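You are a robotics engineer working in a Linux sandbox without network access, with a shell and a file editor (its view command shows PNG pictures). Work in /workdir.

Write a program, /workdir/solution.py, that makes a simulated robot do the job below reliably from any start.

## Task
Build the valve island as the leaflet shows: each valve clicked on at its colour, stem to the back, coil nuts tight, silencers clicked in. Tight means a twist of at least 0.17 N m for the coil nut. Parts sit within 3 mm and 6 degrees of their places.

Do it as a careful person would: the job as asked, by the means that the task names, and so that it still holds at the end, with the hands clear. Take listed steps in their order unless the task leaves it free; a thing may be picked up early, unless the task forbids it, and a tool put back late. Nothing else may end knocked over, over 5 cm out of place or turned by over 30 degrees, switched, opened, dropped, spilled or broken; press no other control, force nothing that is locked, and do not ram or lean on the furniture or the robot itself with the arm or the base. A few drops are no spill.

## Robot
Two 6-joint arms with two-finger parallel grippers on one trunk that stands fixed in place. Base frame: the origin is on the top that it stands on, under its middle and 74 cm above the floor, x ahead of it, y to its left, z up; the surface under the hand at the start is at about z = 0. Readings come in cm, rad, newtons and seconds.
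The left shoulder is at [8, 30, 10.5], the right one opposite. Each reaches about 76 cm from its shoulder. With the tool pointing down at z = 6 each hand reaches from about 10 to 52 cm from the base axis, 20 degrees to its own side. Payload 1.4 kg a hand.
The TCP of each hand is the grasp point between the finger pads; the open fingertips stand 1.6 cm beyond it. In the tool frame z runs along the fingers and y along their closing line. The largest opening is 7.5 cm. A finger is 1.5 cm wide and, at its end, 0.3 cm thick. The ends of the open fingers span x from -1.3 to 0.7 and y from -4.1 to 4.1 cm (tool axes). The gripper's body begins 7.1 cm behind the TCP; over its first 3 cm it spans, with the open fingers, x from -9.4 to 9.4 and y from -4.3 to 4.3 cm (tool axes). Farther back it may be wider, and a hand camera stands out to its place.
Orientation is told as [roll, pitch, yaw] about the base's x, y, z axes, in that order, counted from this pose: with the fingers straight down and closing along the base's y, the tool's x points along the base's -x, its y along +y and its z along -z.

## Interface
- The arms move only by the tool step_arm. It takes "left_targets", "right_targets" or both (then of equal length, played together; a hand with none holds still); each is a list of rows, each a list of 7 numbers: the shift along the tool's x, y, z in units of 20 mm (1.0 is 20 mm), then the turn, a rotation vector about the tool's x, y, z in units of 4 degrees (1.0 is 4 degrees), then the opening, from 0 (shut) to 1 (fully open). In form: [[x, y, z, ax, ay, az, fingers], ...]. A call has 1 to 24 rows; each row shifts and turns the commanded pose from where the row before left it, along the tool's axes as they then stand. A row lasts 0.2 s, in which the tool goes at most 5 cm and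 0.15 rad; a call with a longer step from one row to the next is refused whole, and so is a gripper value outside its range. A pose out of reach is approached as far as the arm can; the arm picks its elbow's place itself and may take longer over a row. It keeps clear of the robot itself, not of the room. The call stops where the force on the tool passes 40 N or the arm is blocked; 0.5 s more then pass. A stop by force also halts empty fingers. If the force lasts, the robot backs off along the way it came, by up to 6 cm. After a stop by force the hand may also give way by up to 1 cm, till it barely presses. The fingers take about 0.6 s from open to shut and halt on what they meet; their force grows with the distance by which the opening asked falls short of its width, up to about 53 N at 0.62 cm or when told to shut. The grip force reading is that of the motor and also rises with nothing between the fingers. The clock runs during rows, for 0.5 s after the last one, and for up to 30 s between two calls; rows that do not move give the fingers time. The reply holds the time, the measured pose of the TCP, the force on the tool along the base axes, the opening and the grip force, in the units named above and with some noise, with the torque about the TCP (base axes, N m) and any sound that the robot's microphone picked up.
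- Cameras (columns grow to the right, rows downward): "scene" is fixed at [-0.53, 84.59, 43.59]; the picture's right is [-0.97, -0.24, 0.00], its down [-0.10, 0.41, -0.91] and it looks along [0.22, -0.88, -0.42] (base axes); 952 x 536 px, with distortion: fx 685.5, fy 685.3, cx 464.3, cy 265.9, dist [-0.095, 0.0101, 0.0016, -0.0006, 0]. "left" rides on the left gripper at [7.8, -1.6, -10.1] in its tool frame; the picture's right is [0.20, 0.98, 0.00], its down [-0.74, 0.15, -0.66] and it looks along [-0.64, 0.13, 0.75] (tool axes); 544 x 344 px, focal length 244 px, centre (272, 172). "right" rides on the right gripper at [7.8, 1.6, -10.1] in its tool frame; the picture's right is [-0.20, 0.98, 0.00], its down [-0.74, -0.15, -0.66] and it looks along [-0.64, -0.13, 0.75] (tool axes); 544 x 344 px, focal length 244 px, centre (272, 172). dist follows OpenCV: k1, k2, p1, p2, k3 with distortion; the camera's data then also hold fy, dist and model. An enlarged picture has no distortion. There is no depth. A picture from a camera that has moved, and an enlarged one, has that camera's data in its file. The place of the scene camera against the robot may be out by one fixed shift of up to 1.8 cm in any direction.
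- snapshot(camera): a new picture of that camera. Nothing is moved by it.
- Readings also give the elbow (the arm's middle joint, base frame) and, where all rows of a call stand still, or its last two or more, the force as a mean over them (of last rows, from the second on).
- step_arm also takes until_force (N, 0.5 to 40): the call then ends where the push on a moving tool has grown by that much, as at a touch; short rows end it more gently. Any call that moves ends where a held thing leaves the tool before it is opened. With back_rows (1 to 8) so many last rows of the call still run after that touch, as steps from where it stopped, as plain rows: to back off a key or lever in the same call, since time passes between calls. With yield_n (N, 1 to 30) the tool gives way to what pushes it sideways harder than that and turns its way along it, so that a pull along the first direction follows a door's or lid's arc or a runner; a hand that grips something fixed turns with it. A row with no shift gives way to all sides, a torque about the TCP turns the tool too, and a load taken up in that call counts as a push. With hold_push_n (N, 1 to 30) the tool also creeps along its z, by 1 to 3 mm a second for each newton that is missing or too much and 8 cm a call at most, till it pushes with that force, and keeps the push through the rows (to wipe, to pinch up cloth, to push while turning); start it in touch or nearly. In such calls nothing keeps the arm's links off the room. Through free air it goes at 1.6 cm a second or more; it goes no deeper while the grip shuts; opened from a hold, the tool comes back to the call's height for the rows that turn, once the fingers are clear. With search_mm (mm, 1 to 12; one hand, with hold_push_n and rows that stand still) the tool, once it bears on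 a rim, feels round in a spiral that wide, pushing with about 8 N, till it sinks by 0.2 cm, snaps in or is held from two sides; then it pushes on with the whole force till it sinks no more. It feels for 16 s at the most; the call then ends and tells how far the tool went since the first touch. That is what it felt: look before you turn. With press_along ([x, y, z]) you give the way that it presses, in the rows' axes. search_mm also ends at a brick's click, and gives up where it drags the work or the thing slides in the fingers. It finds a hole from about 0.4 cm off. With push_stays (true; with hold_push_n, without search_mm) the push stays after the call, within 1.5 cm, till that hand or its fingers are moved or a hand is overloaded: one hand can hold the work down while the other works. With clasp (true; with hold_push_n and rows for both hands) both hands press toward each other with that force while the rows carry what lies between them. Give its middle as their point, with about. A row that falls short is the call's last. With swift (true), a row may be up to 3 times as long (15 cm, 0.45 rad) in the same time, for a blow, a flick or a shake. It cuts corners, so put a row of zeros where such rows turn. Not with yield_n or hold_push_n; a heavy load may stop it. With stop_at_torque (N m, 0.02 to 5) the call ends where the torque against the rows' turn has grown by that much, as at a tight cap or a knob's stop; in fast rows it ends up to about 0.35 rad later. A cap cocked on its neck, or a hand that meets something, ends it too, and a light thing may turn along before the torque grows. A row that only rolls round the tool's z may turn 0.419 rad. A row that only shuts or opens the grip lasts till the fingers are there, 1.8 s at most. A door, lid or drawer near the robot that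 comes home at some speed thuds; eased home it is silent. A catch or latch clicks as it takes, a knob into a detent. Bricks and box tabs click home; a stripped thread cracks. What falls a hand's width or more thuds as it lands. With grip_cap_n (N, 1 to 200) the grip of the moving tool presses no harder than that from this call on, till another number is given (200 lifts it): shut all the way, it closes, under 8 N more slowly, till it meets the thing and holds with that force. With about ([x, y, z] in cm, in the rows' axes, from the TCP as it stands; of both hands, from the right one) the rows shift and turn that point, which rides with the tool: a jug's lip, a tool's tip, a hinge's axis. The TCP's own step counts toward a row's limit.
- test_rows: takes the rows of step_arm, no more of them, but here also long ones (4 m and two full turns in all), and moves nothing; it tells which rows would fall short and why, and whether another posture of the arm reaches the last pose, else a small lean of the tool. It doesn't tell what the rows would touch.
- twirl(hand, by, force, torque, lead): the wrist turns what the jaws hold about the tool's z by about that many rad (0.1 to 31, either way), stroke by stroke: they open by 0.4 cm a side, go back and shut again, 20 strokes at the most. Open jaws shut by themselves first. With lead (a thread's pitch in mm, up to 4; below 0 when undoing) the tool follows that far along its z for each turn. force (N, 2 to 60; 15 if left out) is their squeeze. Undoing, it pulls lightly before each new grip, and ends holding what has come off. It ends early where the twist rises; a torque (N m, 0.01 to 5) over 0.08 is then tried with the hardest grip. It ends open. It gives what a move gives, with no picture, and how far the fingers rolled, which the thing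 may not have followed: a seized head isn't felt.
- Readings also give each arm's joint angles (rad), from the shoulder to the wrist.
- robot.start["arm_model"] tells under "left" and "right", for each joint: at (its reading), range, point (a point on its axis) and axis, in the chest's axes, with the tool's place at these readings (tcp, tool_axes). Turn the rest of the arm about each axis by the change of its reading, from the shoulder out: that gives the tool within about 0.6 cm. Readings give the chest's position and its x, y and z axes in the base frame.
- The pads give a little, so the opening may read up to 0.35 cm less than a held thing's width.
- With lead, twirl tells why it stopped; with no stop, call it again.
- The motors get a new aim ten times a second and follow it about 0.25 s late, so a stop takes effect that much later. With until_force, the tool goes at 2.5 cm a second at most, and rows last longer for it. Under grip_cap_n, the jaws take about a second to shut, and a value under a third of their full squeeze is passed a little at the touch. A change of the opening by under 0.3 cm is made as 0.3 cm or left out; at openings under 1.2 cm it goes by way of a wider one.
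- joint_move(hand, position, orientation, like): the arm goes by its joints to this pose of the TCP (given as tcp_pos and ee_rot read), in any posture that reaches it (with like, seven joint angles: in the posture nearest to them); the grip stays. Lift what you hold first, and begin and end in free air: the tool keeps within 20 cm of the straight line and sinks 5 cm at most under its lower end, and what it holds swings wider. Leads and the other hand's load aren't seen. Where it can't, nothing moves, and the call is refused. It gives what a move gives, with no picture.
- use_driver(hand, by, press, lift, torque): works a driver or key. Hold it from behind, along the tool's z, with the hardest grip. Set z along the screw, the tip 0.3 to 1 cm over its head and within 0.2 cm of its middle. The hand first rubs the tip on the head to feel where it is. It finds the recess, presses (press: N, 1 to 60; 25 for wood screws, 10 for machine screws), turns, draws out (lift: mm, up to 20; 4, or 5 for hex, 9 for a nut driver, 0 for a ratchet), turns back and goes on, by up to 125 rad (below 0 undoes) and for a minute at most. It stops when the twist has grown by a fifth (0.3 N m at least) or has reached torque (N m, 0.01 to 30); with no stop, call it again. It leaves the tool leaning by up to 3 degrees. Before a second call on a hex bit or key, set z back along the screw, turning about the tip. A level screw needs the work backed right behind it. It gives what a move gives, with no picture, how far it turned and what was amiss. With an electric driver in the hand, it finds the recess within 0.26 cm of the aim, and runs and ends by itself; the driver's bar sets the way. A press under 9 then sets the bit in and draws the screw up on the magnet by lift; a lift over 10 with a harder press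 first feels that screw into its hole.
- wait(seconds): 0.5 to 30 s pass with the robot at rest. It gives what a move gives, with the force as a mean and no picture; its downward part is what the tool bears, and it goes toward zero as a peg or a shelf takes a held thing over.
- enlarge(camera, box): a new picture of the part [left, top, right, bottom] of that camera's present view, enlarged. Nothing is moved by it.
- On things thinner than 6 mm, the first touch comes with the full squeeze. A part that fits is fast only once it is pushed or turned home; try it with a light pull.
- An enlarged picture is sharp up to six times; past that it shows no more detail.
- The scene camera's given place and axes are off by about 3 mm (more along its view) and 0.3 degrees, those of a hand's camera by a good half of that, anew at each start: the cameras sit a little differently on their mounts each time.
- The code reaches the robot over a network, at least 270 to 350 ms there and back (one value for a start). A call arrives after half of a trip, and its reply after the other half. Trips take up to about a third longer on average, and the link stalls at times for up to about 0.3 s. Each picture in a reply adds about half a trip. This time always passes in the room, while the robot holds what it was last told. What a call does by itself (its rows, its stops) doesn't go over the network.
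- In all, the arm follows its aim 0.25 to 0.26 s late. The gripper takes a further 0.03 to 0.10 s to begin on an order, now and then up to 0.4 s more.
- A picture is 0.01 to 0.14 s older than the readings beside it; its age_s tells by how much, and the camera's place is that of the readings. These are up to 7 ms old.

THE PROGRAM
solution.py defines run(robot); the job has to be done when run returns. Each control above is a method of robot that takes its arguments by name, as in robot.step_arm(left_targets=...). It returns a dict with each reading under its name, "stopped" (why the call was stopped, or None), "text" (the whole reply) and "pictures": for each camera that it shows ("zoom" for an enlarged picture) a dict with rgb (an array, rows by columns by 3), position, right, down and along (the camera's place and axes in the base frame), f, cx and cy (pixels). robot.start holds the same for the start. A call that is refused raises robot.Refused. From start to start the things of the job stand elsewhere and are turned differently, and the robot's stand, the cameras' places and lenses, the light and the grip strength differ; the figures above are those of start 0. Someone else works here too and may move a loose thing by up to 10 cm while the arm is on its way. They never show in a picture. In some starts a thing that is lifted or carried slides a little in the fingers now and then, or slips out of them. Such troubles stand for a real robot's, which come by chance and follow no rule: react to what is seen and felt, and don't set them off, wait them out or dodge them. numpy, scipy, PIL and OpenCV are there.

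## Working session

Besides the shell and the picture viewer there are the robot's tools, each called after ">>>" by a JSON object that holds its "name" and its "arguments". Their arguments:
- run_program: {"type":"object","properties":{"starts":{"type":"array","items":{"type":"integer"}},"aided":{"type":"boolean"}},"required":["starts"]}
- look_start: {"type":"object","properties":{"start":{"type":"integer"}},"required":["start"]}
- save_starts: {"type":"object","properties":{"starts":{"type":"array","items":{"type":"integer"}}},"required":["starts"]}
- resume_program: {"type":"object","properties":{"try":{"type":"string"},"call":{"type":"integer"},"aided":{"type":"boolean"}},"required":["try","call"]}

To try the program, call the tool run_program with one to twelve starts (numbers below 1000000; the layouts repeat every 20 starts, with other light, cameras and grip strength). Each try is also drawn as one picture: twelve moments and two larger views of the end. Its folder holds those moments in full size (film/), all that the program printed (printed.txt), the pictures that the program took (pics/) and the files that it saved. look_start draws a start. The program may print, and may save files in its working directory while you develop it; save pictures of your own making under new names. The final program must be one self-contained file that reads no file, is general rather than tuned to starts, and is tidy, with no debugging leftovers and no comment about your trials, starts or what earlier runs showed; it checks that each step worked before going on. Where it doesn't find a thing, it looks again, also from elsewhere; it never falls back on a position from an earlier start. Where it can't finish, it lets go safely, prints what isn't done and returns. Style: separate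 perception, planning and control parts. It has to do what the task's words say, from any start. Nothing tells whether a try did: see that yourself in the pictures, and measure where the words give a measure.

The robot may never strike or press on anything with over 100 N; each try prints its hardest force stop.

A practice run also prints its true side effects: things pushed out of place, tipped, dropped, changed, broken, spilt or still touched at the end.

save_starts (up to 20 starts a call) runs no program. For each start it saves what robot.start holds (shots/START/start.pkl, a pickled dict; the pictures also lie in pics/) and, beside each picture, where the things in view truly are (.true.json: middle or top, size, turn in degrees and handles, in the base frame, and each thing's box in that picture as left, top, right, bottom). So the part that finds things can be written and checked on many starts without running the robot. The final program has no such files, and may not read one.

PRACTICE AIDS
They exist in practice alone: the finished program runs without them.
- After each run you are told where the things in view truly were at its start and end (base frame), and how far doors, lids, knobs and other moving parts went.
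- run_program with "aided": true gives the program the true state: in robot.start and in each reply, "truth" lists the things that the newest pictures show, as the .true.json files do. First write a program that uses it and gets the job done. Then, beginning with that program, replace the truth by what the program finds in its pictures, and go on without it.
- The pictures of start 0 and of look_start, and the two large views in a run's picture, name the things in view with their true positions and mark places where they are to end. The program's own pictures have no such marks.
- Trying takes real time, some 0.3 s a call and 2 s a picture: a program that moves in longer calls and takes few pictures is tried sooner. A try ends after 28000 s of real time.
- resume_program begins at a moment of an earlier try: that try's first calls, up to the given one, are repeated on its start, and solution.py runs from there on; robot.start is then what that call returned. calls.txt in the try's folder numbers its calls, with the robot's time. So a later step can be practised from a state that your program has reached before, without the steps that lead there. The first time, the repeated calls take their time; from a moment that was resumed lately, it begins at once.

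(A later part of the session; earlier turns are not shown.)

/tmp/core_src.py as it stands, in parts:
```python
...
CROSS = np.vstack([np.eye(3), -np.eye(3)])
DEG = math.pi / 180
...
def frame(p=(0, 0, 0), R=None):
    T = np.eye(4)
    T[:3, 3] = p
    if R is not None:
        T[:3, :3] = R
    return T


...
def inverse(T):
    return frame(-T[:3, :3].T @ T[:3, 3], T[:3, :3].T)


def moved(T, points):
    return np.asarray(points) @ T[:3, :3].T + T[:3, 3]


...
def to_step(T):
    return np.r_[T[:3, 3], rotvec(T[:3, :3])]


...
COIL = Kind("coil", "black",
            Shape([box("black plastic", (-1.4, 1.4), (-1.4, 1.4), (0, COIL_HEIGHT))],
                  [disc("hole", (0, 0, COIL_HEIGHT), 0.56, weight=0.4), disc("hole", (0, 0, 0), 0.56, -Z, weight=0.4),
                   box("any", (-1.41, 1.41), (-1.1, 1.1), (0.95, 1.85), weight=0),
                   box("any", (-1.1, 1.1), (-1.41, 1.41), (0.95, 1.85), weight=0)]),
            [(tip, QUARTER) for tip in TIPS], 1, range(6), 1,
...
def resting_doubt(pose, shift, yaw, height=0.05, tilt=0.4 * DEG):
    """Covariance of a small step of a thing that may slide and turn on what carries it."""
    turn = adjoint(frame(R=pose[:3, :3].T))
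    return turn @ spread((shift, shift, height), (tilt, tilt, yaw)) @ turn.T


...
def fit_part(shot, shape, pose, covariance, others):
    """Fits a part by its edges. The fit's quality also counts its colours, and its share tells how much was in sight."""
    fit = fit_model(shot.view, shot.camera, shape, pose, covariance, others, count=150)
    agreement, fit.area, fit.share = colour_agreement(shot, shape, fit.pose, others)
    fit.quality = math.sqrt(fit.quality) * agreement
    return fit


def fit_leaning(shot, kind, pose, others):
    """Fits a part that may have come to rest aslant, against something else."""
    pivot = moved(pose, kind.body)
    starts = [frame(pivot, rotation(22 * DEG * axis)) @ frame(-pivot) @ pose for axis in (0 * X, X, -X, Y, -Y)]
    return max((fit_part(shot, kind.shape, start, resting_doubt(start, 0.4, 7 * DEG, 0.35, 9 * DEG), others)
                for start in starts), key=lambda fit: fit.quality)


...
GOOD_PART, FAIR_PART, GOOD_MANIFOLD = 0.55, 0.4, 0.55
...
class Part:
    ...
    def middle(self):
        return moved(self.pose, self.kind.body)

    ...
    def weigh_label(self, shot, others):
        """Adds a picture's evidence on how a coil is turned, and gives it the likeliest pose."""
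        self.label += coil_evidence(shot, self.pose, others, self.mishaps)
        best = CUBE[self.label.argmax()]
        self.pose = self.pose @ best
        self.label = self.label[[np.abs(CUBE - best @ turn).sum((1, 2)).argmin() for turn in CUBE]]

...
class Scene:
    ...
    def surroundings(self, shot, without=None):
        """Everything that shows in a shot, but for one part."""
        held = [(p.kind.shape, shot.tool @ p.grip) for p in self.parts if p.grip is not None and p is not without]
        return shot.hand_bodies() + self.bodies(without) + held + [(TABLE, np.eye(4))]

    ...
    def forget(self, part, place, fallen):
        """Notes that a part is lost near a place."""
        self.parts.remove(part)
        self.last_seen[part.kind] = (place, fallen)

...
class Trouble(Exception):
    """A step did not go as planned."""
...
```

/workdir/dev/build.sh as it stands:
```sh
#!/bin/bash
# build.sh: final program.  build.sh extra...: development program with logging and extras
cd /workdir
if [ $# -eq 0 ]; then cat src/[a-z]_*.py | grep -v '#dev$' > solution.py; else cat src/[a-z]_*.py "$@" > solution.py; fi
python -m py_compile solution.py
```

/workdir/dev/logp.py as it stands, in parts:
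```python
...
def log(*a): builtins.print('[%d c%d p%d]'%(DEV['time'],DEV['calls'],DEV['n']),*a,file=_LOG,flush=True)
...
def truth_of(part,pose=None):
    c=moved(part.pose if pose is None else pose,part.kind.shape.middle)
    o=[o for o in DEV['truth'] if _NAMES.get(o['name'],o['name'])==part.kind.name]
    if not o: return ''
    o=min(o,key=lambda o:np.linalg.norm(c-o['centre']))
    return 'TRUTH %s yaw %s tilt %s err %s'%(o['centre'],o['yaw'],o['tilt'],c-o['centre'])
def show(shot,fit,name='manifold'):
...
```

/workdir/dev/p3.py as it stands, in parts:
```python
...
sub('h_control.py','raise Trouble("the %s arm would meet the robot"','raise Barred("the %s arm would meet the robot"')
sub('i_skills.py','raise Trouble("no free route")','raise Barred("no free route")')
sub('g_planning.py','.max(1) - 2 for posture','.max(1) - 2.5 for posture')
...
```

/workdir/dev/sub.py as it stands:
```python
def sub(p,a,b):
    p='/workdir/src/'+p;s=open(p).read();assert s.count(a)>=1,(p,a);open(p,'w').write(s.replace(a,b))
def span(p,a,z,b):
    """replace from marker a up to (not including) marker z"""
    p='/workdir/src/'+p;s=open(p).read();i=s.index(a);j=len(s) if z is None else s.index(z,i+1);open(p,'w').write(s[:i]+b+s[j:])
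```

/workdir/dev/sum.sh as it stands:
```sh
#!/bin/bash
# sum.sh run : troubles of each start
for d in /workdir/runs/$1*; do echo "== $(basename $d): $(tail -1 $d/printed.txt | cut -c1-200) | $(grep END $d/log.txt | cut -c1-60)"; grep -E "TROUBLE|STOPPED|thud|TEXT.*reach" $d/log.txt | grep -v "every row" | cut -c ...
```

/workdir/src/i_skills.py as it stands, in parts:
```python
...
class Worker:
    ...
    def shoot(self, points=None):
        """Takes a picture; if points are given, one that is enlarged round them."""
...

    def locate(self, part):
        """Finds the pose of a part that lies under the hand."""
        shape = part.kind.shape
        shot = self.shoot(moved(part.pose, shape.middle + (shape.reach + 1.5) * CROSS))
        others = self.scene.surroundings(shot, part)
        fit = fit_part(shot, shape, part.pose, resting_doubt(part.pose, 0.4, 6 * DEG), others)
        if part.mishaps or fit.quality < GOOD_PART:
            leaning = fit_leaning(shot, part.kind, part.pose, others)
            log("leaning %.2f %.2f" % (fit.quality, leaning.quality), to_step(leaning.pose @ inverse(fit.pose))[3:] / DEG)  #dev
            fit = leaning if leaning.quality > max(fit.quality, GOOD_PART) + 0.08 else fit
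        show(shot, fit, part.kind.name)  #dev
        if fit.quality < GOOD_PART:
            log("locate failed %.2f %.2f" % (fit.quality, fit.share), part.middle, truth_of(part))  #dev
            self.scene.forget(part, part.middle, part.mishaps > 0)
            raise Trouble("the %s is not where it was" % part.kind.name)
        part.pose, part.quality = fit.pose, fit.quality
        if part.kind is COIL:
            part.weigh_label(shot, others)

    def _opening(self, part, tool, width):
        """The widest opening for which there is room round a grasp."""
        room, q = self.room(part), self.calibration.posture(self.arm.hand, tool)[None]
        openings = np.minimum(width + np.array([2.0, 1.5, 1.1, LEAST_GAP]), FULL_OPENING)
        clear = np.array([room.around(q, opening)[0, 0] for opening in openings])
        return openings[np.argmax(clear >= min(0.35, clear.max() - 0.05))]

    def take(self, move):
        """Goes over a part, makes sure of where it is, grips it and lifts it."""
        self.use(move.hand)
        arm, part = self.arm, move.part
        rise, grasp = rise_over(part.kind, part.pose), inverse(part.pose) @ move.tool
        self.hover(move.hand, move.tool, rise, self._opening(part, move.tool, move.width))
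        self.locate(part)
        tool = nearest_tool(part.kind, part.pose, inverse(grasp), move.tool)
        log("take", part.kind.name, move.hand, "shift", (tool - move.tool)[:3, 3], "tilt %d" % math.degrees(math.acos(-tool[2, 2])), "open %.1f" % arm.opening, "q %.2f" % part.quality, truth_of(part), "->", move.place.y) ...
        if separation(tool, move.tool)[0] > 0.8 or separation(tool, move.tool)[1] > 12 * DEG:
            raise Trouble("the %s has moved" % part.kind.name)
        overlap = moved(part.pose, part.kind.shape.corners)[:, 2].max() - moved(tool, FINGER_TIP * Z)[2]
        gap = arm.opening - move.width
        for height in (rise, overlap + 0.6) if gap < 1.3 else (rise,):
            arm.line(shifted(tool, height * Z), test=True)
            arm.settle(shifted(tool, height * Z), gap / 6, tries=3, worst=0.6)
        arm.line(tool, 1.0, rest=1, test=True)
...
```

```bash
cd /workdir/dev; python - <<'E'
from sub import *
span('i_skills.py','    def locate(self, part):','    def _opening','''    def locate(self, part):
        """Finds the pose of a part that lies under the hand. The height at which it seems to rest tells the hand's own."""
        shape = part.kind.shape
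        shot = self.shoot(moved(part.pose, shape.middle + (shape.reach + 1.5) * CROSS))
        others = self.scene.surroundings(shot, part)
        fit = fit_part(shot, shape, part.pose, resting_doubt(part.pose, 0.4, 6 * DEG, 0.3, DEG), others)
        sag = moved(fit.pose, part.kind.body)[2] - part.middle[2]
        if part.mishaps or fit.quality < GOOD_PART:
            leaning = fit_leaning(shot, part.kind, part.pose, others)
            log("leaning %.2f %.2f" % (fit.quality, leaning.quality), to_step(leaning.pose @ inverse(fit.pose))[3:] / DEG)  #dev
            if leaning.quality > max(fit.quality, GOOD_PART) + 0.08:
                fit, sag = leaning, 0.0
        show(shot, fit, part.kind.name)  #dev
        if fit.quality < GOOD_PART:
            log("locate failed %.2f %.2f" % (fit.quality, fit.share), part.middle, truth_of(part))  #dev
            self.scene.forget(part, part.middle, part.mishaps > 0)
            raise Trouble("the %s is not where it was" % part.kind.name)
        part.pose, part.quality = fit.pose, fit.quality
        if part.kind is COIL:
            part.weigh_label(shot, others)
        self.arm.trim = frame(-sag * Z)
        part.pose = self.arm.trim @ part.pose

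''')
sub('i_skills.py','''"q %.2f" % part.quality, truth_of''','''"sag %.2f" % -arm.trim[2, 3], "q %.2f" % part.quality, truth_of''')
E
cd ../runs; grep -B6 -A12 "was not gripped well" 053_start121/log.txt | cut -c1-200;  grep -B3 -A6 "TROUBLE the left hand does" 053_start116/log.txt | cut -c1-200; grep -B3 -A6 "not where it was" 053_start11[3689]/log.txt | cut -c1-220
```

```text
[613 c302 p59]    TEXT heard: snap
[613 c302 p59]    push 19 [ 0.1   0.17 -0.26] [0.0, -1.6, 20.8] True
[620 c306 p60]   off seat blue valve q 0.89 0.90 share 0.95 [-0.02 -0.02  0.07 -0.44 -0.23 -0.27] TRUTH [24.2, 12.0, 6.4] yaw -90.0 tilt 0 err [ 0.11 -0.33  0.02]
[620 c306 p60] STATE p6
[629 c310 p61] take coil left shift [-0.03 -0.09  0.05] tilt 0 open 4.8 q 0.92 TRUTH [23.4, -1.2, 1.4] yaw -88.0 tilt 0 err [ 0.32 -0.45  0.03] -> -5.8
[635 c315 p61]   at grasp [ 0.   -0.01  0.01] width 0.0 2.8 44.9
[635 c315 p61] TROUBLE the coil was not gripped well
[635 c315 p61] STATE t315
[646 c323 p63] leaning 0.03 0.03 [-18.43   1.24   2.43]
[646 c323 p63] locate failed 0.03 1.00 [23.72 -1.65  1.43] TRUTH [20.7, 3.6, 1.4] yaw -113.0 tilt 0 err [ 3.02 -5.25  0.03]
[646 c323 p63] TROUBLE the coil is not where it was
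[646 c323 p63] STATE t323
[650 c326 p64] find coil [23.72 -1.65  0.  ] 1 1
[654 c329 p65] find coil [23.72  7.35  0.  ] 1 0
[660 c333 p67] leaning 0.88 0.90 [ 0.09 -0.05  0.06]
[660 c333 p67] label [ 7.55  2.    2.54  3.   -0.26 -1.23 -1.23 -3.23 -0.12 -3.23 -1.23 -1.23 -3.11 -2.5  -1.11 -1.5  -1.11 -2.5  -3.11 -1.5   5.52  3.    2.54  2.  ] -76.989782494199 TRUTH [31.3, 0.4
[672 c337 p68] leaning 0.94 0.94 [-0.23  0.09 -0.07]
[672 c337 p68] take coil left shift [ 0.05 -0.26 -0.  ] tilt 0 open 4.8 q 0.94 TRUTH [31.3, 0.4, 1.4] yaw -78.0 tilt 0 err [ 0.51 -0.4  -0.08] -> -5.8
[681 c343 p68]   at grasp [ 0.03  0.07 -0.05] width 2.75 2.8 58.8
[176 c64 p19]   grip q 0.84 share 0.98 [-0.05  0.09 -0.33 -0.76  0.13  0.35]
[181 c67 p20]   grip q 0.89 share 0.98 [ 0.05  0.03 -0.03 -0.72 -0.3   0.1 ]
[189 c71 p20]     unsettled [-0.62  0.55 -0.58] 3 [0.71 0.3  1.73 1.01 1.57 0.71]
[189 c71 p20] TROUBLE the left hand does not get to its place
[189 c71 p20] STATE t71
[191 c74 p21]   grip q 0.91 share 0.98 [ 0.   -0.    0.   -0.4   0.06 -0.14]
[195 c77 p22]   grip q 0.83 share 0.98 [ 0.   -0.03 -0.01 -0.02 -0.16 -0.07]
[200 c81 p23]   grip q 0.83 share 0.98 [-0.   -0.01  0.01 -0.18  0.11  0.01]
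[200 c81 p23]   over [ 0.04 -0.    1.52 -0.05  0.01 -0.12] TRUTH [29.3, 13.6, 4.3] yaw -90.0 tilt 1 err [0.13 0.17 0.02]
[205 c83 p23]   entered [-0.03  0.05  0.46  0.15  0.    0.28] [0.4, -0.5, 5.7]
053_start113/log.txt-[2057 c886 p125]   grip q 0.90 share 0.99 [-0.01  0.    0.   -0.17 -0.01 -0.04]
053_start113/log.txt-[2094 c900 p126] leaning 0.00 0.00 [ 0.3  -0.05  0.19]
053_start113/log.txt-[2094 c900 p126] locate failed 0.00 1.00 [20.    3.67  0.94] TRUTH [18.8, 10.8, 0.9] yaw -169.0 tilt 91 err [ 1.05 -8.    0.04]
053_start113/log.txt:[2094 c900 p126] TROUBLE the silencer is not where it was
053_start113/log.txt-[2094 c900 p126] STATE t900
053_start113/log.txt-[2114 c908 p127] find silencer [20.    3.67  0.  ] 1 0
053_start113/log.txt-[2132 c915 p128] take silencer left shift [-0.05 -0.13 -0.02] tilt 0 open 7.0 q 0.83 TRUTH [18.8, 10.8, 0.9] yaw -169.0 tilt 91 err [-0.07 -0.1  -0.  ] -> None
053_start113/log.txt-[2139 c920 p128]   at grasp [ 0.08 -0.12 -0.02] width 4.89 5.0 50.4
053_start113/log.txt-[2141 c922 p129]   grip q 0.85 share 0.99 [0.06 0.03 0.01 0.16 0.1  0.17]
053_start113/log.txt-[2146 c925 p130]   grip q 0.86 share 1.00 [0.   0.   0.   0.1  0.   0.05]
--
053_start116/log.txt-[690 c359 p67] STATE p8
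053_start116/log.txt-[708 c366 p68] leaning 0.02 0.03 [13.94  2.75  3.37]
053_start116/log.txt-[708 c366 p68] locate failed 0.02 1.00 [ 31.44 -10.5    1.36] TRUTH [40.8, -10.4, 1.4] yaw 22.0 tilt 0 err [-9.36 -0.1  -0.04]
053_start116/log.txt:[708 c366 p68] TROUBLE the coil is not where it was
053_start116/log.txt-[708 c366 p68] STATE t366
053_start116/log.txt-[714 c370 p69] find coil [ 31.44 -10.5    0.  ] 1 0
053_start116/log.txt-[718 c374 p71] label [  3.84   0.     0.    -1.   -18.   -18.   -18.   -18.   -18.   -18.   -18.   -18.   -18.   -18.   -18.   -18.   -18.   -18.   -18.   -18.   -18.   -18.   -18.   -18.  ] 21.70407
053_start116/log.txt-[725 c378 p72] take coil right shift [-0.16  0.2   0.04] tilt 7 open 4.8 q 0.94 TRUTH [40.8, -10.4, 1.4] yaw 22.0 tilt 0 err [-0.03  0.27 -0.13] -> -5.8
053_start116/log.txt-[737 c386 p72]   at grasp [ 0.08  0.   -0.08] width 2.73 2.8 58.0
053_start116/log.txt-[740 c388 p73]   grip q 0.90 share 0.99 [ 0.04  0.03 -0.27  0.11  0.6   0.05]
--
053_start118/log.txt-[713 c350 p66] STATE p6
053_start118/log.txt-[735 c357 p67] leaning 0.01 0.01 [-21.92  -0.2   -1.04]
053_start118/log.txt-[735 c357 p67] locate failed 0.01 1.00 [21.98 -8.97  1.36] TRUTH [22.6, -14.9, 1.4] yaw -174.0 tilt 0 err [-0.62  5.93 -0.04]
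053_start118/log.txt:[735 c357 p67] TROUBLE the coil is not where it was
053_start118/log.txt-[735 c357 p67] STATE t357
053_start118/log.txt-[740 c361 p68] find coil [21.98 -8.97  0.  ] 1 0
053_start118/log.txt-[749 c365 p69] take coil left shift [0.01 0.02 0.13] tilt 8 open 4.8 q 0.90 TRUTH [15.5, -9.1, 1.4] yaw 165.0 tilt 0 err [ 0.15 -0.28  0.15] -> 0.0
053_start118/log.txt-[756 c370 p69]   at grasp [-0.1  -0.02  0.13] width 2.73 2.8 54.9
053_start118/log.txt-[758 c372 p70]   grip q 0.83 share 0.97 [ 0.2   0.2   0.08 -0.19  1.11 -0.42]
053_start118/log.txt-[767 c376 p71]   grip q 0.81 share 0.97 [ 0.03 -0.   -0.01 -0.07 -1.73  0.03]
--
053_start119/log.txt-[2126 c943 p120] STATE p13
053_start119/log.txt-[2133 c947 p121] leaning 0.01 0.01 [20.24  2.39 -3.56]
053_start119/log.txt-[2133 c947 p121] locate failed 0.01 1.00 [ 42.72 -11.9    0.92] TRUTH [41.7, -5.8, 0.9] yaw 15.0 tilt 91 err [ 1.62 -5.46  0.02]
053_start119/log.txt:[2133 c947 p121] TROUBLE the silencer is not where it was
053_start119/log.txt-[2133 c947 p121] STATE t947
053_start119/log.txt-[2140 c951 p122] find silencer [ 42.72 -11.9    0.  ] 1 0
053_start119/log.txt-[2146 c955 p123] take silencer right shift [-0.05  0.14 -0.09] tilt 45 open 3.8 q 0.87 TRUTH [41.7, -5.8, 0.9] yaw 15.0 tilt 91 err [-0.08  0.02 -0.06] -> -10.85
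053_start119/log.txt-[2153 c960 p123]   at grasp [0.07 0.04 0.24] width 1.64 1.8 53.0
053_start119/log.txt-[2156 c962 p124]   grip q 0.85 share 0.96 [ 0.22 -0.03  0.23  0.07 -0.27  0.05]
053_start119/log.txt-[2169 c966 p125]   grip q 0.89 share 0.95 [-0.03  0.01  0.01  0.01  0.25  0.02]
```

```bash
cd /workdir; dev/build.sh dev/logp.py
```

```text
(no output)
```

>>> {"name": "run_program", "arguments": {"starts": [122,123,124,125,126,127,128,129,130,131,134,136], "aided": true}}

```text
start 122: the program ran to its end; ended at 2137 s after 893 calls; force stops 0; side effects: none; picture: runs/054_start122/film.png
truly, at the start (base frame, cm): black gasket middle [48.2, 23.8, 1.6], turned -90.0 degrees; solenoid coil middle [25.2, -6.9, 1.4], turned -29.0 degrees; black gasket middle [48.2, 17.8, 1.6], turned -90.0 degrees; solenoid coil middle [35.1, -9.3, 1.4], turned 121.0 degrees; black gasket middle [48.2, 11.8, 1.6], turned -90.0 degrees; solenoid coil middle [36.9, -2.4, 1.4], turned -87.0 degrees; red valve middle [37.6, 11.9, 3.4], turned -87.0 degrees; coil nut middle [32.7, 36.0, 0.7], turned -151.0 degrees; yellow valve middle [39.2, 26.3, 3.4], turned -90.0 degrees; coil nut middle [19.6, 20.4, 0.7], turned 33.0 degrees; blue valve middle [41.6, 19.6, 1.6], turned 62.0 degrees; coil nut middle [28.5, 31.4, 0.7], turned -95.0 degrees; silencer middle [37.6, 3.4, 0.9], turned -90.0 degrees; silencer middle [43.8, 1.6, 0.9], turned -120.0 degrees; air filter leaflet middle [52.6, -39.0, 13.3], turned -90.0 degrees; new element middle [25.7, -24.0, 1.7], turned -90.0 degrees
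truly, at the end (base frame, cm): black gasket middle [29.2, 7.0, 2.8], turned -90.0 degrees; solenoid coil middle [30.2, 12.8, 7.4], turned -92.0 degrees; black gasket middle [29.2, 12.8, 2.8], turned -90.0 degrees; solenoid coil middle [30.2, 7.0, 7.4], turned -92.0 degrees; black gasket middle [29.2, 18.6, 2.8], turned -90.0 degrees; solenoid coil middle [30.2, 18.6, 7.4], turned -90.0 degrees; red valve middle [29.2, 18.6, 6.4], turned -91.0 degrees; coil nut middle [30.2, 12.8, 9.5], turned 131.0 degrees; yellow valve middle [29.2, 12.8, 6.4], turned -91.0 degrees; coil nut middle [30.2, 18.6, 9.4], turned -60.0 degrees; blue valve middle [29.2, 7.0, 6.4], turned -91.0 degrees; coil nut middle [30.2, 7.0, 9.4], turned -95.0 degrees; silencer middle [29.2, 2.0, 3.7], turned -53.0 degrees; silencer middle [29.2, 23.6, 3.7], turned 93.0 degrees; baffle nut middle [25.7, -37.0, 9.4], turned -90.0 degrees; filter bowl middle [25.7, -37.0, 8.2], turned -90.0 degrees
The valve island is built.

start 123: the program ran to its end; ended at 2087 s after 883 calls; force stops 0; side effects: none; picture: runs/054_start123/film.png
truly, at the start (base frame, cm): black gasket middle [43.2, 13.8, 1.6], turned -90.0 degrees; solenoid coil middle [10.4, -14.3, 1.4], turned -166.0 degrees; black gasket middle [43.2, 7.8, 1.6], turned -90.0 degrees; solenoid coil middle [40.0, -21.1, 1.4], turned 147.0 degrees; black gasket middle [43.2, 1.8, 1.6], turned -90.0 degrees; solenoid coil middle [35.5, -11.8, 1.4], turned 154.0 degrees; red valve middle [33.2, 0.8, 1.6], turned -166.0 degrees; coil nut middle [17.8, 24.1, 0.7], turned -58.0 degrees; yellow valve middle [33.7, 16.6, 1.6], turned -175.0 degrees; coil nut middle [23.8, 23.6, 0.7], turned 18.0 degrees; blue valve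 middle [31.8, 9.1, 3.4], turned -91.0 degrees; coil nut middle [37.9, 24.1, 0.7], turned -161.0 degrees; silencer middle [43.2, -4.2, 2.9], turned -90.0 degrees; silencer middle [44.2, -15.5, 0.9], turned -2.0 degrees; valve ball middle [38.7, 41.0, 2.1], turned -90.0 degrees; new element middle [20.7, -34.0, 1.7], turned -90.0 degrees
truly, at the end (base frame, cm): black gasket middle [24.2, 8.6, 2.8], turned -91.0 degrees; solenoid coil middle [25.3, 8.5, 7.4], turned -91.0 degrees; black gasket middle [24.2, 2.8, 2.8], turned -91.0 degrees; solenoid coil middle [25.2, 2.8, 7.4], turned -91.0 degrees; solenoid coil middle [25.2, -3.1, 7.4], turned -90.0 degrees; red valve middle [24.2, 8.6, 6.4], turned -91.0 degrees; coil nut middle [25.2, -3.0, 9.4], turned -92.0 degrees; yellow valve middle [24.2, 2.8, 6.4], turned -91.0 degrees; coil nut middle [25.2, 2.8, 9.5], turned -71.0 degrees; blue valve middle [24.2, -3.0, 6.4], turned -91.0 degrees; coil nut middle [25.2, 8.6, 9.4], turned 103.0 degrees; silencer middle [24.2, -8.0, 3.7], turned 102.0 degrees; silencer middle [24.2, 13.6, 3.7], turned 44.0 degrees; baffle nut middle [20.7, -47.0, 9.4], turned -90.0 degrees; filter bowl middle [20.7, -47.0, 8.2], turned -90.0 degrees; bowl guard middle [20.7, -47.0, 7.7], turned -90.0 degrees
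The valve island is built.

start 124: the program ran to its end; ended at 2152 s after 927 calls; force stops 0; side effects: none; picture: runs/054_start124/film.png
truly, at the start (base frame, cm): black gasket middle [48.2, 8.8, 1.6], turned -90.0 degrees; solenoid coil middle [20.8, -19.3, 1.4], turned -161.0 degrees; black gasket middle [48.2, 2.8, 1.6], turned -90.0 degrees; solenoid coil middle [32.8, -20.3, 1.4], turned 30.0 degrees; black gasket middle [48.2, -3.2, 1.6], turned -90.0 degrees; solenoid coil middle [42.1, -26.4, 1.4], turned 125.0 degrees; red valve middle [38.4, -4.1, 1.6], turned -153.0 degrees; yellow valve middle [40.3, 11.3, 3.4], turned -63.0 degrees; coil nut middle [28.4, 18.7, 0.7], turned -129.0 degrees; blue valve middle [38.9, 4.5, 3.4], turned -88.0 degrees; coil nut middle [43.9, 28.0, 0.7], turned 165.0 degrees; silencer middle [48.2, -9.2, 2.9], turned -90.0 degrees; silencer middle [49.1, -22.2, 0.9], turned 90.0 degrees; valve ball middle [43.7, 36.0, 2.1], turned -90.0 degrees; valve ball middle [43.7, 40.4, 2.1], turned -90.0 degrees; red gasket middle [43.7, 45.4, 1.6], turned -90.0 degrees
truly, at the end (base frame, cm): solenoid coil middle [30.2, -8.0, 7.4], turned -91.0 degrees; black gasket middle [29.2, -8.0, 2.8], turned -90.0 degrees; solenoid coil middle [30.2, -2.2, 7.4], turned -91.0 degrees; solenoid coil middle [30.2, 3.6, 7.4], turned -91.0 degrees; red valve middle [29.2, 3.6, 6.4], turned -91.0 degrees; coil nut middle [30.2, -2.2, 9.4], turned -27.0 degrees; yellow valve middle [29.2, -2.2, 6.4], turned -91.0 degrees; coil nut middle [30.2, -8.0, 9.4], turned 150.0 degrees; blue valve middle [29.2, -8.0, 6.4], turned -91.0 degrees; coil nut middle [30.2, 3.6, 9.4], turned -119.0 degrees; silencer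 middle [29.2, -13.0, 3.7], turned -28.0 degrees; silencer middle [29.2, 8.6, 3.7], turned 35.0 degrees; baffle nut middle [25.7, -52.0, 9.4], turned -90.0 degrees; filter bowl middle [25.7, -52.0, 8.2], turned -90.0 degrees; bowl guard middle [25.7, -52.0, 7.7], turned -90.0 degrees; clogged element middle [25.7, -52.0, 6.9], turned -90.0 degrees
The valve island is built.

start 125: the program ran to its end; ended at 2144 s after 912 calls; force stops 0; side effects: none; picture: runs/054_start125/film.png
truly, at the start (base frame, cm): black gasket middle [43.2, 3.8, 1.6], turned -90.0 degrees; black gasket middle [43.2, -2.2, 1.6], turned -90.0 degrees; solenoid coil middle [31.7, -27.1, 1.4], turned 38.0 degrees; black gasket middle [43.2, -8.2, 1.6], turned -90.0 degrees; solenoid coil middle [32.7, -5.0, 1.4], turned -157.0 degrees; red valve middle [35.9, -10.7, 3.4], turned -89.0 degrees; yellow valve middle [23.9, 14.5, 1.6], turned -2.0 degrees; coil nut middle [37.6, 24.3, 0.7], turned -37.0 degrees; blue valve middle [33.4, 3.1, 1.6], turned -151.0 degrees; coil nut middle [43.0, 13.0, 0.7], turned 48.0 degrees; silencer middle [43.2, -14.2, 2.9], turned -90.0 degrees; silencer middle [46.9, -17.7, 0.9], turned 81.0 degrees; valve ball middle [38.7, 31.0, 2.1], turned -90.0 degrees; valve ball middle [38.7, 35.4, 2.1], turned -90.0 degrees; red gasket middle [38.7, 40.4, 1.6], turned -90.0 degrees; red gasket middle [38.7, 46.2, 1.6], turned -90.0 degrees
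truly, at the end (base frame, cm): black gasket middle [24.2, -1.4, 2.8], turned -91.0 degrees; solenoid coil middle [25.2, -7.3, 7.4], turned -93.0 degrees; black gasket middle [24.2, -13.0, 2.8], turned -91.0 degrees; solenoid coil middle [25.2, -1.4, 7.4], turned -92.0 degrees; black gasket middle [24.2, -7.2, 2.8], turned -90.0 degrees; solenoid coil middle [25.2, -13.0, 7.4], turned -91.0 degrees; red valve middle [24.2, -1.4, 6.4], turned -91.0 degrees; coil nut middle [25.2, -13.0, 9.5], turned 148.0 degrees; yellow valve middle [24.2, -7.2, 6.4], turned -91.0 degrees; coil nut middle [25.2, -1.4, 9.5], turned 9.0 degrees; blue valve middle [24.2, -13.0, 6.4], turned -91.0 degrees; coil nut middle [25.2, -7.2, 9.4], turned 136.0 degrees; silencer middle [24.2, 3.6, 3.7], turned 39.0 degrees; silencer middle [24.2, -18.0, 3.7], turned -89.0 degrees; baffle nut middle [20.7, -57.0, 9.4], turned -90.0 degrees; filter bowl middle [20.7, -57.0, 8.2], turned -90.0 degrees
The valve island is built.

start 126: the program ran to its end; ended at 2144 s after 965 calls; force stops 0; side effects: none; picture: runs/054_start126/film.png
truly, at the start (base frame, cm): black gasket middle [48.2, 8.8, 1.6], turned -90.0 degrees; solenoid coil middle [20.2, -25.5, 1.4], turned -59.0 degrees; black gasket middle [48.2, 2.8, 1.6], turned -90.0 degrees; solenoid coil middle [31.3, -20.5, 1.4], turned -105.0 degrees; black gasket middle [48.2, -3.2, 1.6], turned -90.0 degrees; solenoid coil middle [38.4, -18.9, 1.4], turned -68.0 degrees; red valve middle [39.7, -6.3, 1.6], turned -64.0 degrees; coil nut middle [13.3, 12.0, 0.7], turned -121.0 degrees; yellow valve middle [39.0, 13.9, 1.6], turned -8.0 degrees; coil nut middle [21.8, 19.5, 0.7], turned 11.0 degrees;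 blue valve middle [40.8, 4.1, 3.4], turned -100.0 degrees; coil nut middle [41.0, 26.6, 0.7], turned -20.0 degrees; silencer middle [44.1, -19.0, 0.9], turned -86.0 degrees; silencer middle [50.3, -19.1, 0.9], turned -39.0 degrees; valve ball middle [43.7, 36.0, 2.1], turned -90.0 degrees; valve ball middle [43.7, 40.4, 2.1], turned -90.0 degrees
truly, at the end (base frame, cm): solenoid coil middle [30.1, 3.5, 7.4], turned -92.0 degrees; black gasket middle [29.2, 3.6, 2.8], turned -91.0 degrees; solenoid coil middle [30.2, -2.2, 7.4], turned -89.0 degrees; solenoid coil middle [30.2, -8.1, 7.4], turned -91.0 degrees; red valve middle [29.2, 3.6, 6.4], turned -91.0 degrees; coil nut middle [30.2, -8.0, 9.4], turned -118.0 degrees; yellow valve middle [29.2, -2.2, 6.4], turned -91.0 degrees; coil nut middle [30.2, 3.6, 9.5], turned 79.0 degrees; blue valve middle [29.2, -8.0, 6.4], turned -91.0 degrees; coil nut middle [30.2, -2.2, 9.5], turned -20.0 degrees; silencer middle [29.2, 8.6, 3.7], turned 58.0 degrees; silencer middle [29.2, -13.0, 3.7], turned -40.0 degrees; filter bowl middle [25.7, -52.0, 8.2], turned -90.0 degrees; bowl guard middle [25.7, -52.0, 7.7], turned -90.0 degrees; clogged element middle [25.7, -52.0, 6.9], turned -90.0 degrees; swirl ring middle [25.7, -52.0, 4.8], turned -90.0 degrees
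The valve island is built.

start 127: the program ran to its end; ended at 2151 s after 893 calls; force stops 0; side effects: none; picture: runs/054_start127/film.png
truly, at the start (base frame, cm): black gasket middle [48.3, 8.4, 1.6], turned -91.0 degrees; solenoid coil middle [16.4, -15.6, 1.4], turned 117.0 degrees; black gasket middle [48.2, 2.8, 1.6], turned -90.0 degrees; solenoid coil middle [27.3, -24.2, 1.4], turned -92.0 degrees; black gasket middle [48.2, -3.2, 1.6], turned -90.0 degrees; solenoid coil middle [37.8, -15.8, 1.4], turned 174.0 degrees; red valve middle [38.5, -8.4, 3.4], turned -86.0 degrees; coil nut middle [23.0, 15.9, 0.7], turned 156.0 degrees; yellow valve middle [40.2, 8.0, 1.6], turned -103.0 degrees; coil nut middle [30.0, 18.3, 0.7], turned -36.0 degrees; blue valve middle [37.9, -0.9, 1.6], turned 166.0 degrees; coil nut middle [35.3, 20.2, 0.7], turned -52.0 degrees; silencer middle [42.2, -10.8, 0.9], turned 178.0 degrees; silencer middle [36.5, -23.8, 0.9], turned -10.0 degrees; valve ball middle [43.7, 36.0, 2.1], turned -90.0 degrees; valve ball middle [43.7, 40.4, 2.1], turned -90.0 degrees
truly, at the end (base frame, cm): black gasket middle [29.2, -8.0, 2.8], turned -91.0 degrees; solenoid coil middle [30.2, 3.6, 7.4], turned -92.0 degrees; black gasket middle [29.2, 3.6, 2.8], turned -91.0 degrees; solenoid coil middle [30.2, -8.0, 7.4], turned -89.0 degrees; black gasket middle [29.2, -2.2, 2.8], turned -90.0 degrees; solenoid coil middle [30.2, -2.3, 7.4], turned -92.0 degrees; red valve middle [29.2, 3.6, 6.4], turned -91.0 degrees; coil nut middle [30.2, -8.0, 9.5], turned -30.0 degrees; yellow valve middle [29.2, -2.2, 6.4], turned -91.0 degrees; coil nut middle [30.2, 3.6, 9.5], turned -8.0 degrees; blue valve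 middle [29.2, -8.0, 6.4], turned -91.0 degrees; coil nut middle [30.2, -2.2, 9.4], turned 29.0 degrees; silencer middle [29.2, 8.6, 3.7], turned -97.0 degrees; silencer middle [29.2, -13.0, 3.7], turned -79.0 degrees; filter bowl middle [25.7, -52.0, 8.2], turned -90.0 degrees; bowl guard middle [25.7, -52.0, 7.7], turned -90.0 degrees
The valve island is built.

start 128: the program ran to its end; ended at 2051 s after 888 calls; force stops 0; side effects: none; picture: runs/054_start128/film.png
truly, at the start (base frame, cm): black gasket middle [48.2, 18.8, 1.6], turned -90.0 degrees; solenoid coil middle [11.5, -7.1, 1.4], turned -133.0 degrees; black gasket middle [48.2, 12.8, 1.6], turned -90.0 degrees; black gasket middle [48.2, 6.8, 1.6], turned -90.0 degrees; solenoid coil middle [36.1, -7.3, 1.4], turned -72.0 degrees; red valve middle [38.9, 7.3, 3.4], turned -117.0 degrees; coil nut middle [22.0, 26.0, 0.7], turned -169.0 degrees; yellow valve middle [38.1, 18.9, 1.6], turned -178.0 degrees; coil nut middle [32.4, 28.7, 0.7], turned 59.0 degrees; blue valve middle [39.2, 13.3, 3.4], turned -90.0 degrees; coil nut middle [41.4, 31.2, 0.7], turned 124.0 degrees; silencer middle [43.9, -0.1, 0.9], turned 70.0 degrees; silencer middle [42.9, -11.7, 0.9], turned 179.0 degrees; new element middle [25.7, -29.0, 1.7], turned -90.0 degrees; baffle nut middle [25.7, -42.0, 9.4], turned -90.0 degrees; air filter leaflet middle [52.6, -44.0, 13.3], turned -90.0 degrees
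truly, at the end (base frame, cm): black gasket middle [29.2, 7.8, 2.8], turned -91.0 degrees; solenoid coil middle [30.2, 13.6, 7.4], turned -89.0 degrees; black gasket middle [29.2, 13.6, 2.8], turned -90.0 degrees; solenoid coil middle [30.2, 7.8, 7.4], turned -91.0 degrees; black gasket middle [29.2, 2.0, 2.8], turned -91.0 degrees; solenoid coil middle [30.2, 2.0, 7.4], turned -91.0 degrees; red valve middle [29.2, 13.6, 6.4], turned -91.0 degrees; coil nut middle [30.2, 7.8, 9.4], turned 159.0 degrees; yellow valve middle [29.2, 7.8, 6.4], turned -91.0 degrees; coil nut middle [30.2, 2.0, 9.4], turned 20.0 degrees; blue valve middle [29.2, 2.0, 6.4], turned -91.0 degrees; coil nut middle [30.2, 13.6, 9.4], turned 48.0 degrees; silencer middle [29.2, 18.6, 3.7], turned 96.0 degrees; silencer middle [29.2, -3.0, 3.7], turned -43.0 degrees; valve head body middle [29.9, 55.0, 3.3], turned -90.0 degrees; scrap tray middle [26.7, -58.5, 1.5], turned -90.0 degrees
The valve island is built.

start 129: the program ran to its end; ended at 2024 s after 858 calls; force stops 0; side effects: none; picture: runs/054_start129/film.png
truly, at the start (base frame, cm): black gasket middle [48.2, 8.8, 1.6], turned -90.0 degrees; black gasket middle [48.2, 2.8, 1.6], turned -90.0 degrees; solenoid coil middle [23.2, -22.2, 1.4], turned -114.0 degrees; black gasket middle [48.2, -3.2, 1.6], turned -90.0 degrees; solenoid coil middle [28.8, -21.6, 1.4], turned -100.0 degrees; red valve middle [40.6, -5.2, 1.6], turned 167.0 degrees; coil nut middle [15.4, 16.1, 0.7], turned -77.0 degrees; yellow valve middle [38.4, 13.8, 1.6], turned 97.0 degrees; coil nut middle [24.3, 23.6, 0.7], turned -73.0 degrees; blue valve middle [41.5, 3.9, 1.6], turned -55.0 degrees; coil nut middle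 [40.1, 27.5, 0.7], turned -48.0 degrees; silencer middle [48.2, -9.2, 2.9], turned -90.0 degrees; silencer middle [43.5, -14.8, 0.9], turned -130.0 degrees; valve ball middle [43.7, 36.0, 2.1], turned -90.0 degrees; valve ball middle [43.7, 40.4, 2.1], turned -90.0 degrees; red gasket middle [43.7, 45.4, 1.6], turned -90.0 degrees
truly, at the end (base frame, cm): black gasket middle [29.2, -2.2, 2.8], turned -90.0 degrees; solenoid coil middle [30.2, 3.6, 7.4], turned -92.0 degrees; black gasket middle [29.2, -8.0, 2.8], turned 90.0 degrees; solenoid coil middle [30.2, -2.3, 7.4], turned -90.0 degrees; black gasket middle [29.2, 3.6, 2.8], turned -90.0 degrees; solenoid coil middle [30.2, -8.1, 7.4], turned -91.0 degrees; red valve middle [29.2, 3.6, 6.4], turned -91.0 degrees; coil nut middle [30.2, -8.0, 9.5], turned -70.0 degrees; yellow valve middle [29.2, -2.2, 6.4], turned -91.0 degrees; coil nut middle [30.3, 3.6, 9.5], turned -81.0 degrees; blue valve middle [29.2, -8.0, 6.4], turned -91.0 degrees; coil nut middle [30.2, -2.2, 9.4], turned 33.0 degrees; silencer middle [29.2, -13.0, 3.7], turned -40.0 degrees; silencer middle [29.2, 8.6, 3.7], turned 173.0 degrees; filter bowl middle [25.7, -52.0, 8.2], turned -90.0 degrees; bowl guard middle [25.7, -52.0, 7.7], turned -90.0 degrees
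The valve island is built.

start 130: the program ran to its end; ended at 2088 s after 887 calls; force stops 0; side effects: none; picture: runs/054_start130/film.png
truly, at the start (base frame, cm): black gasket middle [43.2, 18.8, 1.6], turned -90.0 degrees; solenoid coil middle [11.4, -9.3, 1.4], turned -30.0 degrees; black gasket middle [43.2, 12.8, 1.6], turned -90.0 degrees; solenoid coil middle [30.1, -11.6, 1.4], turned 71.0 degrees; black gasket middle [43.2, 6.8, 1.6], turned -90.0 degrees; solenoid coil middle [36.2, -5.1, 1.4], turned 145.0 degrees; red valve middle [33.1, 7.1, 1.6], turned 32.0 degrees; yellow valve middle [26.0, 27.3, 3.4], turned -64.0 degrees; coil nut middle [36.5, 22.5, 0.7], turned -172.0 degrees; blue valve middle [34.2, 15.8, 3.4], turned -81.0 degrees; coil nut middle [34.6, 29.4, 0.7], turned 117.0 degrees; silencer middle [43.2, 0.8, 2.9], turned -90.0 degrees; silencer middle [37.6, -14.6, 0.9], turned -110.0 degrees; new element middle [20.7, -29.0, 1.7], turned -90.0 degrees; baffle nut middle [20.7, -42.0, 9.4], turned -90.0 degrees; filter bowl middle [20.7, -42.0, 8.2], turned -90.0 degrees
truly, at the end (base frame, cm): black gasket middle [24.2, 2.0, 2.8], turned -91.0 degrees; solenoid coil middle [25.2, 2.0, 7.4], turned -91.0 degrees; black gasket middle [24.2, 13.6, 2.8], turned -91.0 degrees; solenoid coil middle [25.2, 7.8, 7.4], turned -91.0 degrees; black gasket middle [24.2, 7.8, 2.8], turned -91.0 degrees; solenoid coil middle [25.2, 13.6, 7.4], turned -91.0 degrees; red valve middle [24.2, 13.6, 6.4], turned -91.0 degrees; coil nut middle [25.2, 2.0, 9.4], turned 96.0 degrees; yellow valve middle [24.2, 7.8, 6.4], turned -91.0 degrees; coil nut middle [25.2, 13.6, 9.4], turned 140.0 degrees; blue valve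 middle [24.2, 2.0, 6.4], turned -90.0 degrees; coil nut middle [25.2, 7.8, 9.4], turned 92.0 degrees; silencer middle [24.2, -3.0, 3.7], turned -32.0 degrees; silencer middle [24.2, 18.6, 3.7], turned 71.0 degrees; baffle nut middle [20.7, -42.0, 9.4], turned -90.0 degrees; filter bowl middle [20.7, -42.0, 8.2], turned -90.0 degrees
The valve island is built.

start 131: the program ran to its end; ended at 2356 s after 1046 calls; force stops 0; side effects: none; picture: runs/054_start131/film.png
truly, at the start (base frame, cm): black gasket middle [38.2, 8.8, 1.6], turned -90.0 degrees; solenoid coil middle [5.7, -14.1, 1.4], turned 161.0 degrees; black gasket middle [38.2, 2.8, 1.6], turned -90.0 degrees; solenoid coil middle [36.7, -24.1, 1.4], turned 107.0 degrees; black gasket middle [38.2, -3.2, 1.6], turned -90.0 degrees; solenoid coil middle [24.0, -21.1, 1.4], turned -95.0 degrees; red valve middle [30.3, -6.4, 1.6], turned 97.0 degrees; yellow valve middle [29.7, 10.4, 1.6], turned 100.0 degrees; coil nut middle [12.2, 9.9, 0.7], turned 90.0 degrees; blue valve middle [28.9, 1.6, 3.4], turned -73.0 degrees; silencer middle [41.8, -8.0, 0.9], turned -79.0 degrees; silencer middle [33.0, -18.7, 0.9], turned 6.0 degrees; valve ball middle [33.7, 36.0, 2.1], turned -90.0 degrees; valve ball middle [33.7, 40.4, 2.1], turned -90.0 degrees; red gasket middle [33.7, 45.4, 1.6], turned -90.0 degrees; red gasket middle [33.7, 51.2, 1.6], turned -90.0 degrees
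truly, at the end (base frame, cm): black gasket middle [19.2, 3.6, 2.8], turned -91.0 degrees; solenoid coil middle [20.2, 3.6, 7.4], turned -91.0 degrees; black gasket middle [19.2, -2.2, 2.8], turned -90.0 degrees; solenoid coil middle [20.2, -2.3, 7.4], turned -92.0 degrees; black gasket middle [19.2, -8.0, 2.8], turned -91.0 degrees; solenoid coil middle [20.2, -8.0, 7.4], turned -91.0 degrees; red valve middle [19.2, 3.6, 6.4], turned -91.0 degrees; coil nut middle [20.2, 3.6, 9.5], turned 111.0 degrees; yellow valve middle [19.2, -2.2, 6.4], turned -91.0 degrees; coil nut middle [20.2, -8.0, 9.5], turned -56.0 degrees; blue valve middle [19.2, -8.0, 6.4], turned -91.0 degrees; coil nut middle [20.2, -2.2, 9.5], turned 100.0 degrees; silencer middle [19.2, -13.0, 3.7], turned -14.0 degrees; silencer middle [19.2, 8.6, 3.7], turned 24.0 degrees; filter bowl middle [15.7, -52.0, 8.2], turned -90.0 degrees; bowl guard middle [15.7, -52.0, 7.7], turned -90.0 degrees
The valve island is built.

start 134: the program ran to its end; ended at 2183 s after 932 calls; force stops 0; side effects: none; picture: runs/054_start134/film.png
truly, at the start (base frame, cm): black gasket middle [48.2, 23.8, 1.6], turned -90.0 degrees; solenoid coil middle [12.9, 2.0, 1.4], turned -112.0 degrees; black gasket middle [48.4, 17.7, 1.6], turned -90.0 degrees; solenoid coil middle [38.9, -7.8, 1.4], turned 59.0 degrees; black gasket middle [48.2, 11.8, 1.6], turned -90.0 degrees; solenoid coil middle [33.2, -3.0, 1.4], turned -118.0 degrees; red valve middle [41.1, 7.4, 1.6], turned -59.0 degrees; coil nut middle [11.8, 20.6, 0.7], turned -138.0 degrees; yellow valve middle [32.5, 32.0, 3.4], turned -72.0 degrees; coil nut middle [20.7, 34.6, 0.7], turned 166.0 degrees; blue valve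 middle [37.8, 17.7, 1.6], turned 173.0 degrees; coil nut middle [46.8, 36.0, 0.7], turned -121.0 degrees; silencer middle [48.2, 5.8, 2.9], turned -90.0 degrees; silencer middle [43.4, 1.3, 0.9], turned 55.0 degrees; air filter leaflet middle [52.6, -39.0, 13.3], turned -90.0 degrees; baffle nut middle [25.7, -37.0, 9.4], turned -90.0 degrees
truly, at the end (base frame, cm): black gasket middle [29.2, 18.6, 2.8], turned -90.0 degrees; solenoid coil middle [30.2, 18.7, 7.4], turned -90.0 degrees; black gasket middle [29.2, 12.8, 2.8], turned -90.0 degrees; solenoid coil middle [30.2, 12.8, 7.4], turned -90.0 degrees; black gasket middle [29.2, 7.0, 2.8], turned -90.0 degrees; solenoid coil middle [30.2, 6.9, 7.4], turned -91.0 degrees; red valve middle [29.2, 18.6, 6.4], turned -90.0 degrees; coil nut middle [30.2, 7.0, 9.5], turned -138.0 degrees; yellow valve middle [29.2, 12.8, 6.4], turned -90.0 degrees; coil nut middle [30.3, 12.8, 9.5], turned 73.0 degrees; blue valve middle [29.2, 7.0, 6.4], turned -91.0 degrees; coil nut middle [30.2, 18.7, 9.5], turned -177.0 degrees; silencer middle [29.2, 23.6, 3.7], turned -149.0 degrees; silencer middle [29.2, 2.0, 3.7], turned -136.0 degrees; baffle nut middle [25.7, -37.0, 9.4], turned -90.0 degrees; filter bowl middle [25.7, -37.0, 8.2], turned -90.0 degrees
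The valve island is built.

start 136: the program ran to its end; ended at 2070 s after 900 calls; force stops 0; side effects: none; picture: runs/054_start136/film.png
truly, at the start (base frame, cm): black gasket middle [48.2, 18.8, 1.6], turned -90.0 degrees; solenoid coil middle [18.1, -9.2, 1.4], turned -173.0 degrees; black gasket middle [48.2, 12.8, 1.6], turned -90.0 degrees; solenoid coil middle [31.2, -10.6, 1.4], turned 11.0 degrees; black gasket middle [48.2, 6.8, 1.6], turned -90.0 degrees; solenoid coil middle [40.3, -1.2, 1.4], turned -23.0 degrees; red valve middle [37.4, 7.0, 1.6], turned 33.0 degrees; coil nut middle [27.4, 27.4, 0.7], turned 75.0 degrees; yellow valve middle [37.5, 20.4, 3.4], turned -84.0 degrees; coil nut middle [22.2, 19.2, 0.7], turned -92.0 degrees; blue valve middle [39.8, 13.5, 3.4], turned -89.0 degrees; coil nut middle [39.4, 25.2, 0.7], turned 80.0 degrees; silencer middle [54.0, 2.8, 0.9], turned 4.0 degrees; silencer middle [50.2, -11.4, 0.9], turned 47.0 degrees; new element middle [25.7, -29.0, 1.7], turned -90.0 degrees; air filter leaflet middle [52.6, -44.0, 13.3], turned -90.0 degrees
truly, at the end (base frame, cm): black gasket middle [29.2, 7.8, 2.8], turned -91.0 degrees; solenoid coil middle [30.3, 13.6, 7.4], turned -91.0 degrees; black gasket middle [29.2, 13.6, 2.8], turned -90.0 degrees; solenoid coil middle [30.2, 2.0, 7.4], turned -91.0 degrees; black gasket middle [29.2, 2.0, 2.8], turned -91.0 degrees; solenoid coil middle [30.2, 7.8, 7.4], turned -91.0 degrees; red valve middle [29.2, 13.6, 6.4], turned -91.0 degrees; coil nut middle [30.3, 13.6, 9.5], turned -43.0 degrees; yellow valve middle [29.2, 7.8, 6.4], turned -91.0 degrees; coil nut middle [30.2, 2.0, 9.5], turned 61.0 degrees; blue valve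 middle [29.2, 2.0, 6.4], turned -91.0 degrees; coil nut middle [30.3, 7.8, 9.5], turned 26.0 degrees; silencer middle [29.2, 18.6, 3.7], turned 171.0 degrees; silencer middle [29.2, -3.0, 3.7], turned -69.0 degrees; baffle nut middle [25.7, -42.0, 9.4], turned -90.0 degrees; filter bowl middle [25.7, -42.0, 8.2], turned -90.0 degrees
The valve island is built.
```

```bash
cd /workdir; dev/sum.sh 054 14 | grep -v "would fall short"; ls runs/054_start122 | grep -v "^f[0-9]\|state_"; cat runs/054_start122/printed.txt
```

```text
== 054_start122: The valve island is built. | [2136 c893 p133] END real 1620 s cpu 123
[630 c295 p59] TROUBLE the coil is not where it was
[1218 c537 p90]    STOPPED step_arm stopped in row 5 (left hand): the held thing left the tool; the commanded pose is now the measured one
[1218 c537 p90] TROUBLE the left arm was stopped: stopped in row 5 (left hand): the held thing left the tool; the commanded pose is now the measured one
== 054_start123: The valve island is built. | [2087 c883 p135] END real 1652 s cpu 114
== 054_start124: The valve island is built. | [2152 c927 p137] END real 1619 s cpu 116
[686 c342 p60] TROUBLE the coil is not where it was
== 054_start125: The valve island is built. | [2144 c912 p119] END real 1667 s cpu 119
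[2084 c878 p113] TROUBLE the silencer has moved
== 054_start126: The valve island is built. | [2144 c965 p138] END real 1577 s cpu 121
[541 c267 p51] TROUBLE the yellow valve has moved
[696 c354 p64] TROUBLE the coil was not gripped well
[705 c362 p66] TROUBLE the coil is not where it was
[1593 c722 p108] TROUBLE the coil nut is not where it was
== 054_start127: The valve island is built. | [2150 c893 p130] END real 1640 s cpu 111
[395 c181 p39] TROUBLE the yellow valve is not where it was
== 054_start128: The valve island is built. | [2050 c888 p120] END real 1670 s cpu 106
[365 c175 p38] TROUBLE the yellow valve is not where it was
[420 c203 p43] TROUBLE the yellow valve has moved
== 054_start129: The valve island is built. | [2024 c858 p121] END real 1521 s cpu 112
[304 c135 p31] TROUBLE the gasket cannot be mounted from its grip
== 054_start130: The valve island is built. | [2087 c887 p122] END real 1621 s cpu 124
[696 c339 p64] TROUBLE the coil is not where it was
== 054_start131: The valve island is built. | [2355 c1046 p177] END real 1732 s cpu 137
[364 c162 p35] TROUBLE the red valve has moved
[715 c357 p73] TROUBLE the label of a coil was not found
[740 c381 p85] TROUBLE the label of a coil was not found
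[765 c405 p97] TROUBLE the label of a coil was not found
[798 c429 p108] TROUBLE the coil is not where it was
[2290 c1012 p171] TROUBLE the silencer has moved
== 054_start134: The valve island is built. | [2182 c932 p125] END real 1663 s cpu 118
[1998 c847 p113] TROUBLE the right hand does not get to its place
[2028 c862 p116] TROUBLE no silencer can be gripped
== 054_start136: The valve island is built. | [2069 c900 p127] END real 1629 s cpu 129
[232 c98 p23] TROUBLE the left hand does not get to its place
[1990 c856 p118] TROUBLE the silencer has moved
calls.txt
film
film.png
fits.pkl
log.txt
pics
printed.txt
solution.py
The valve island is built.
```

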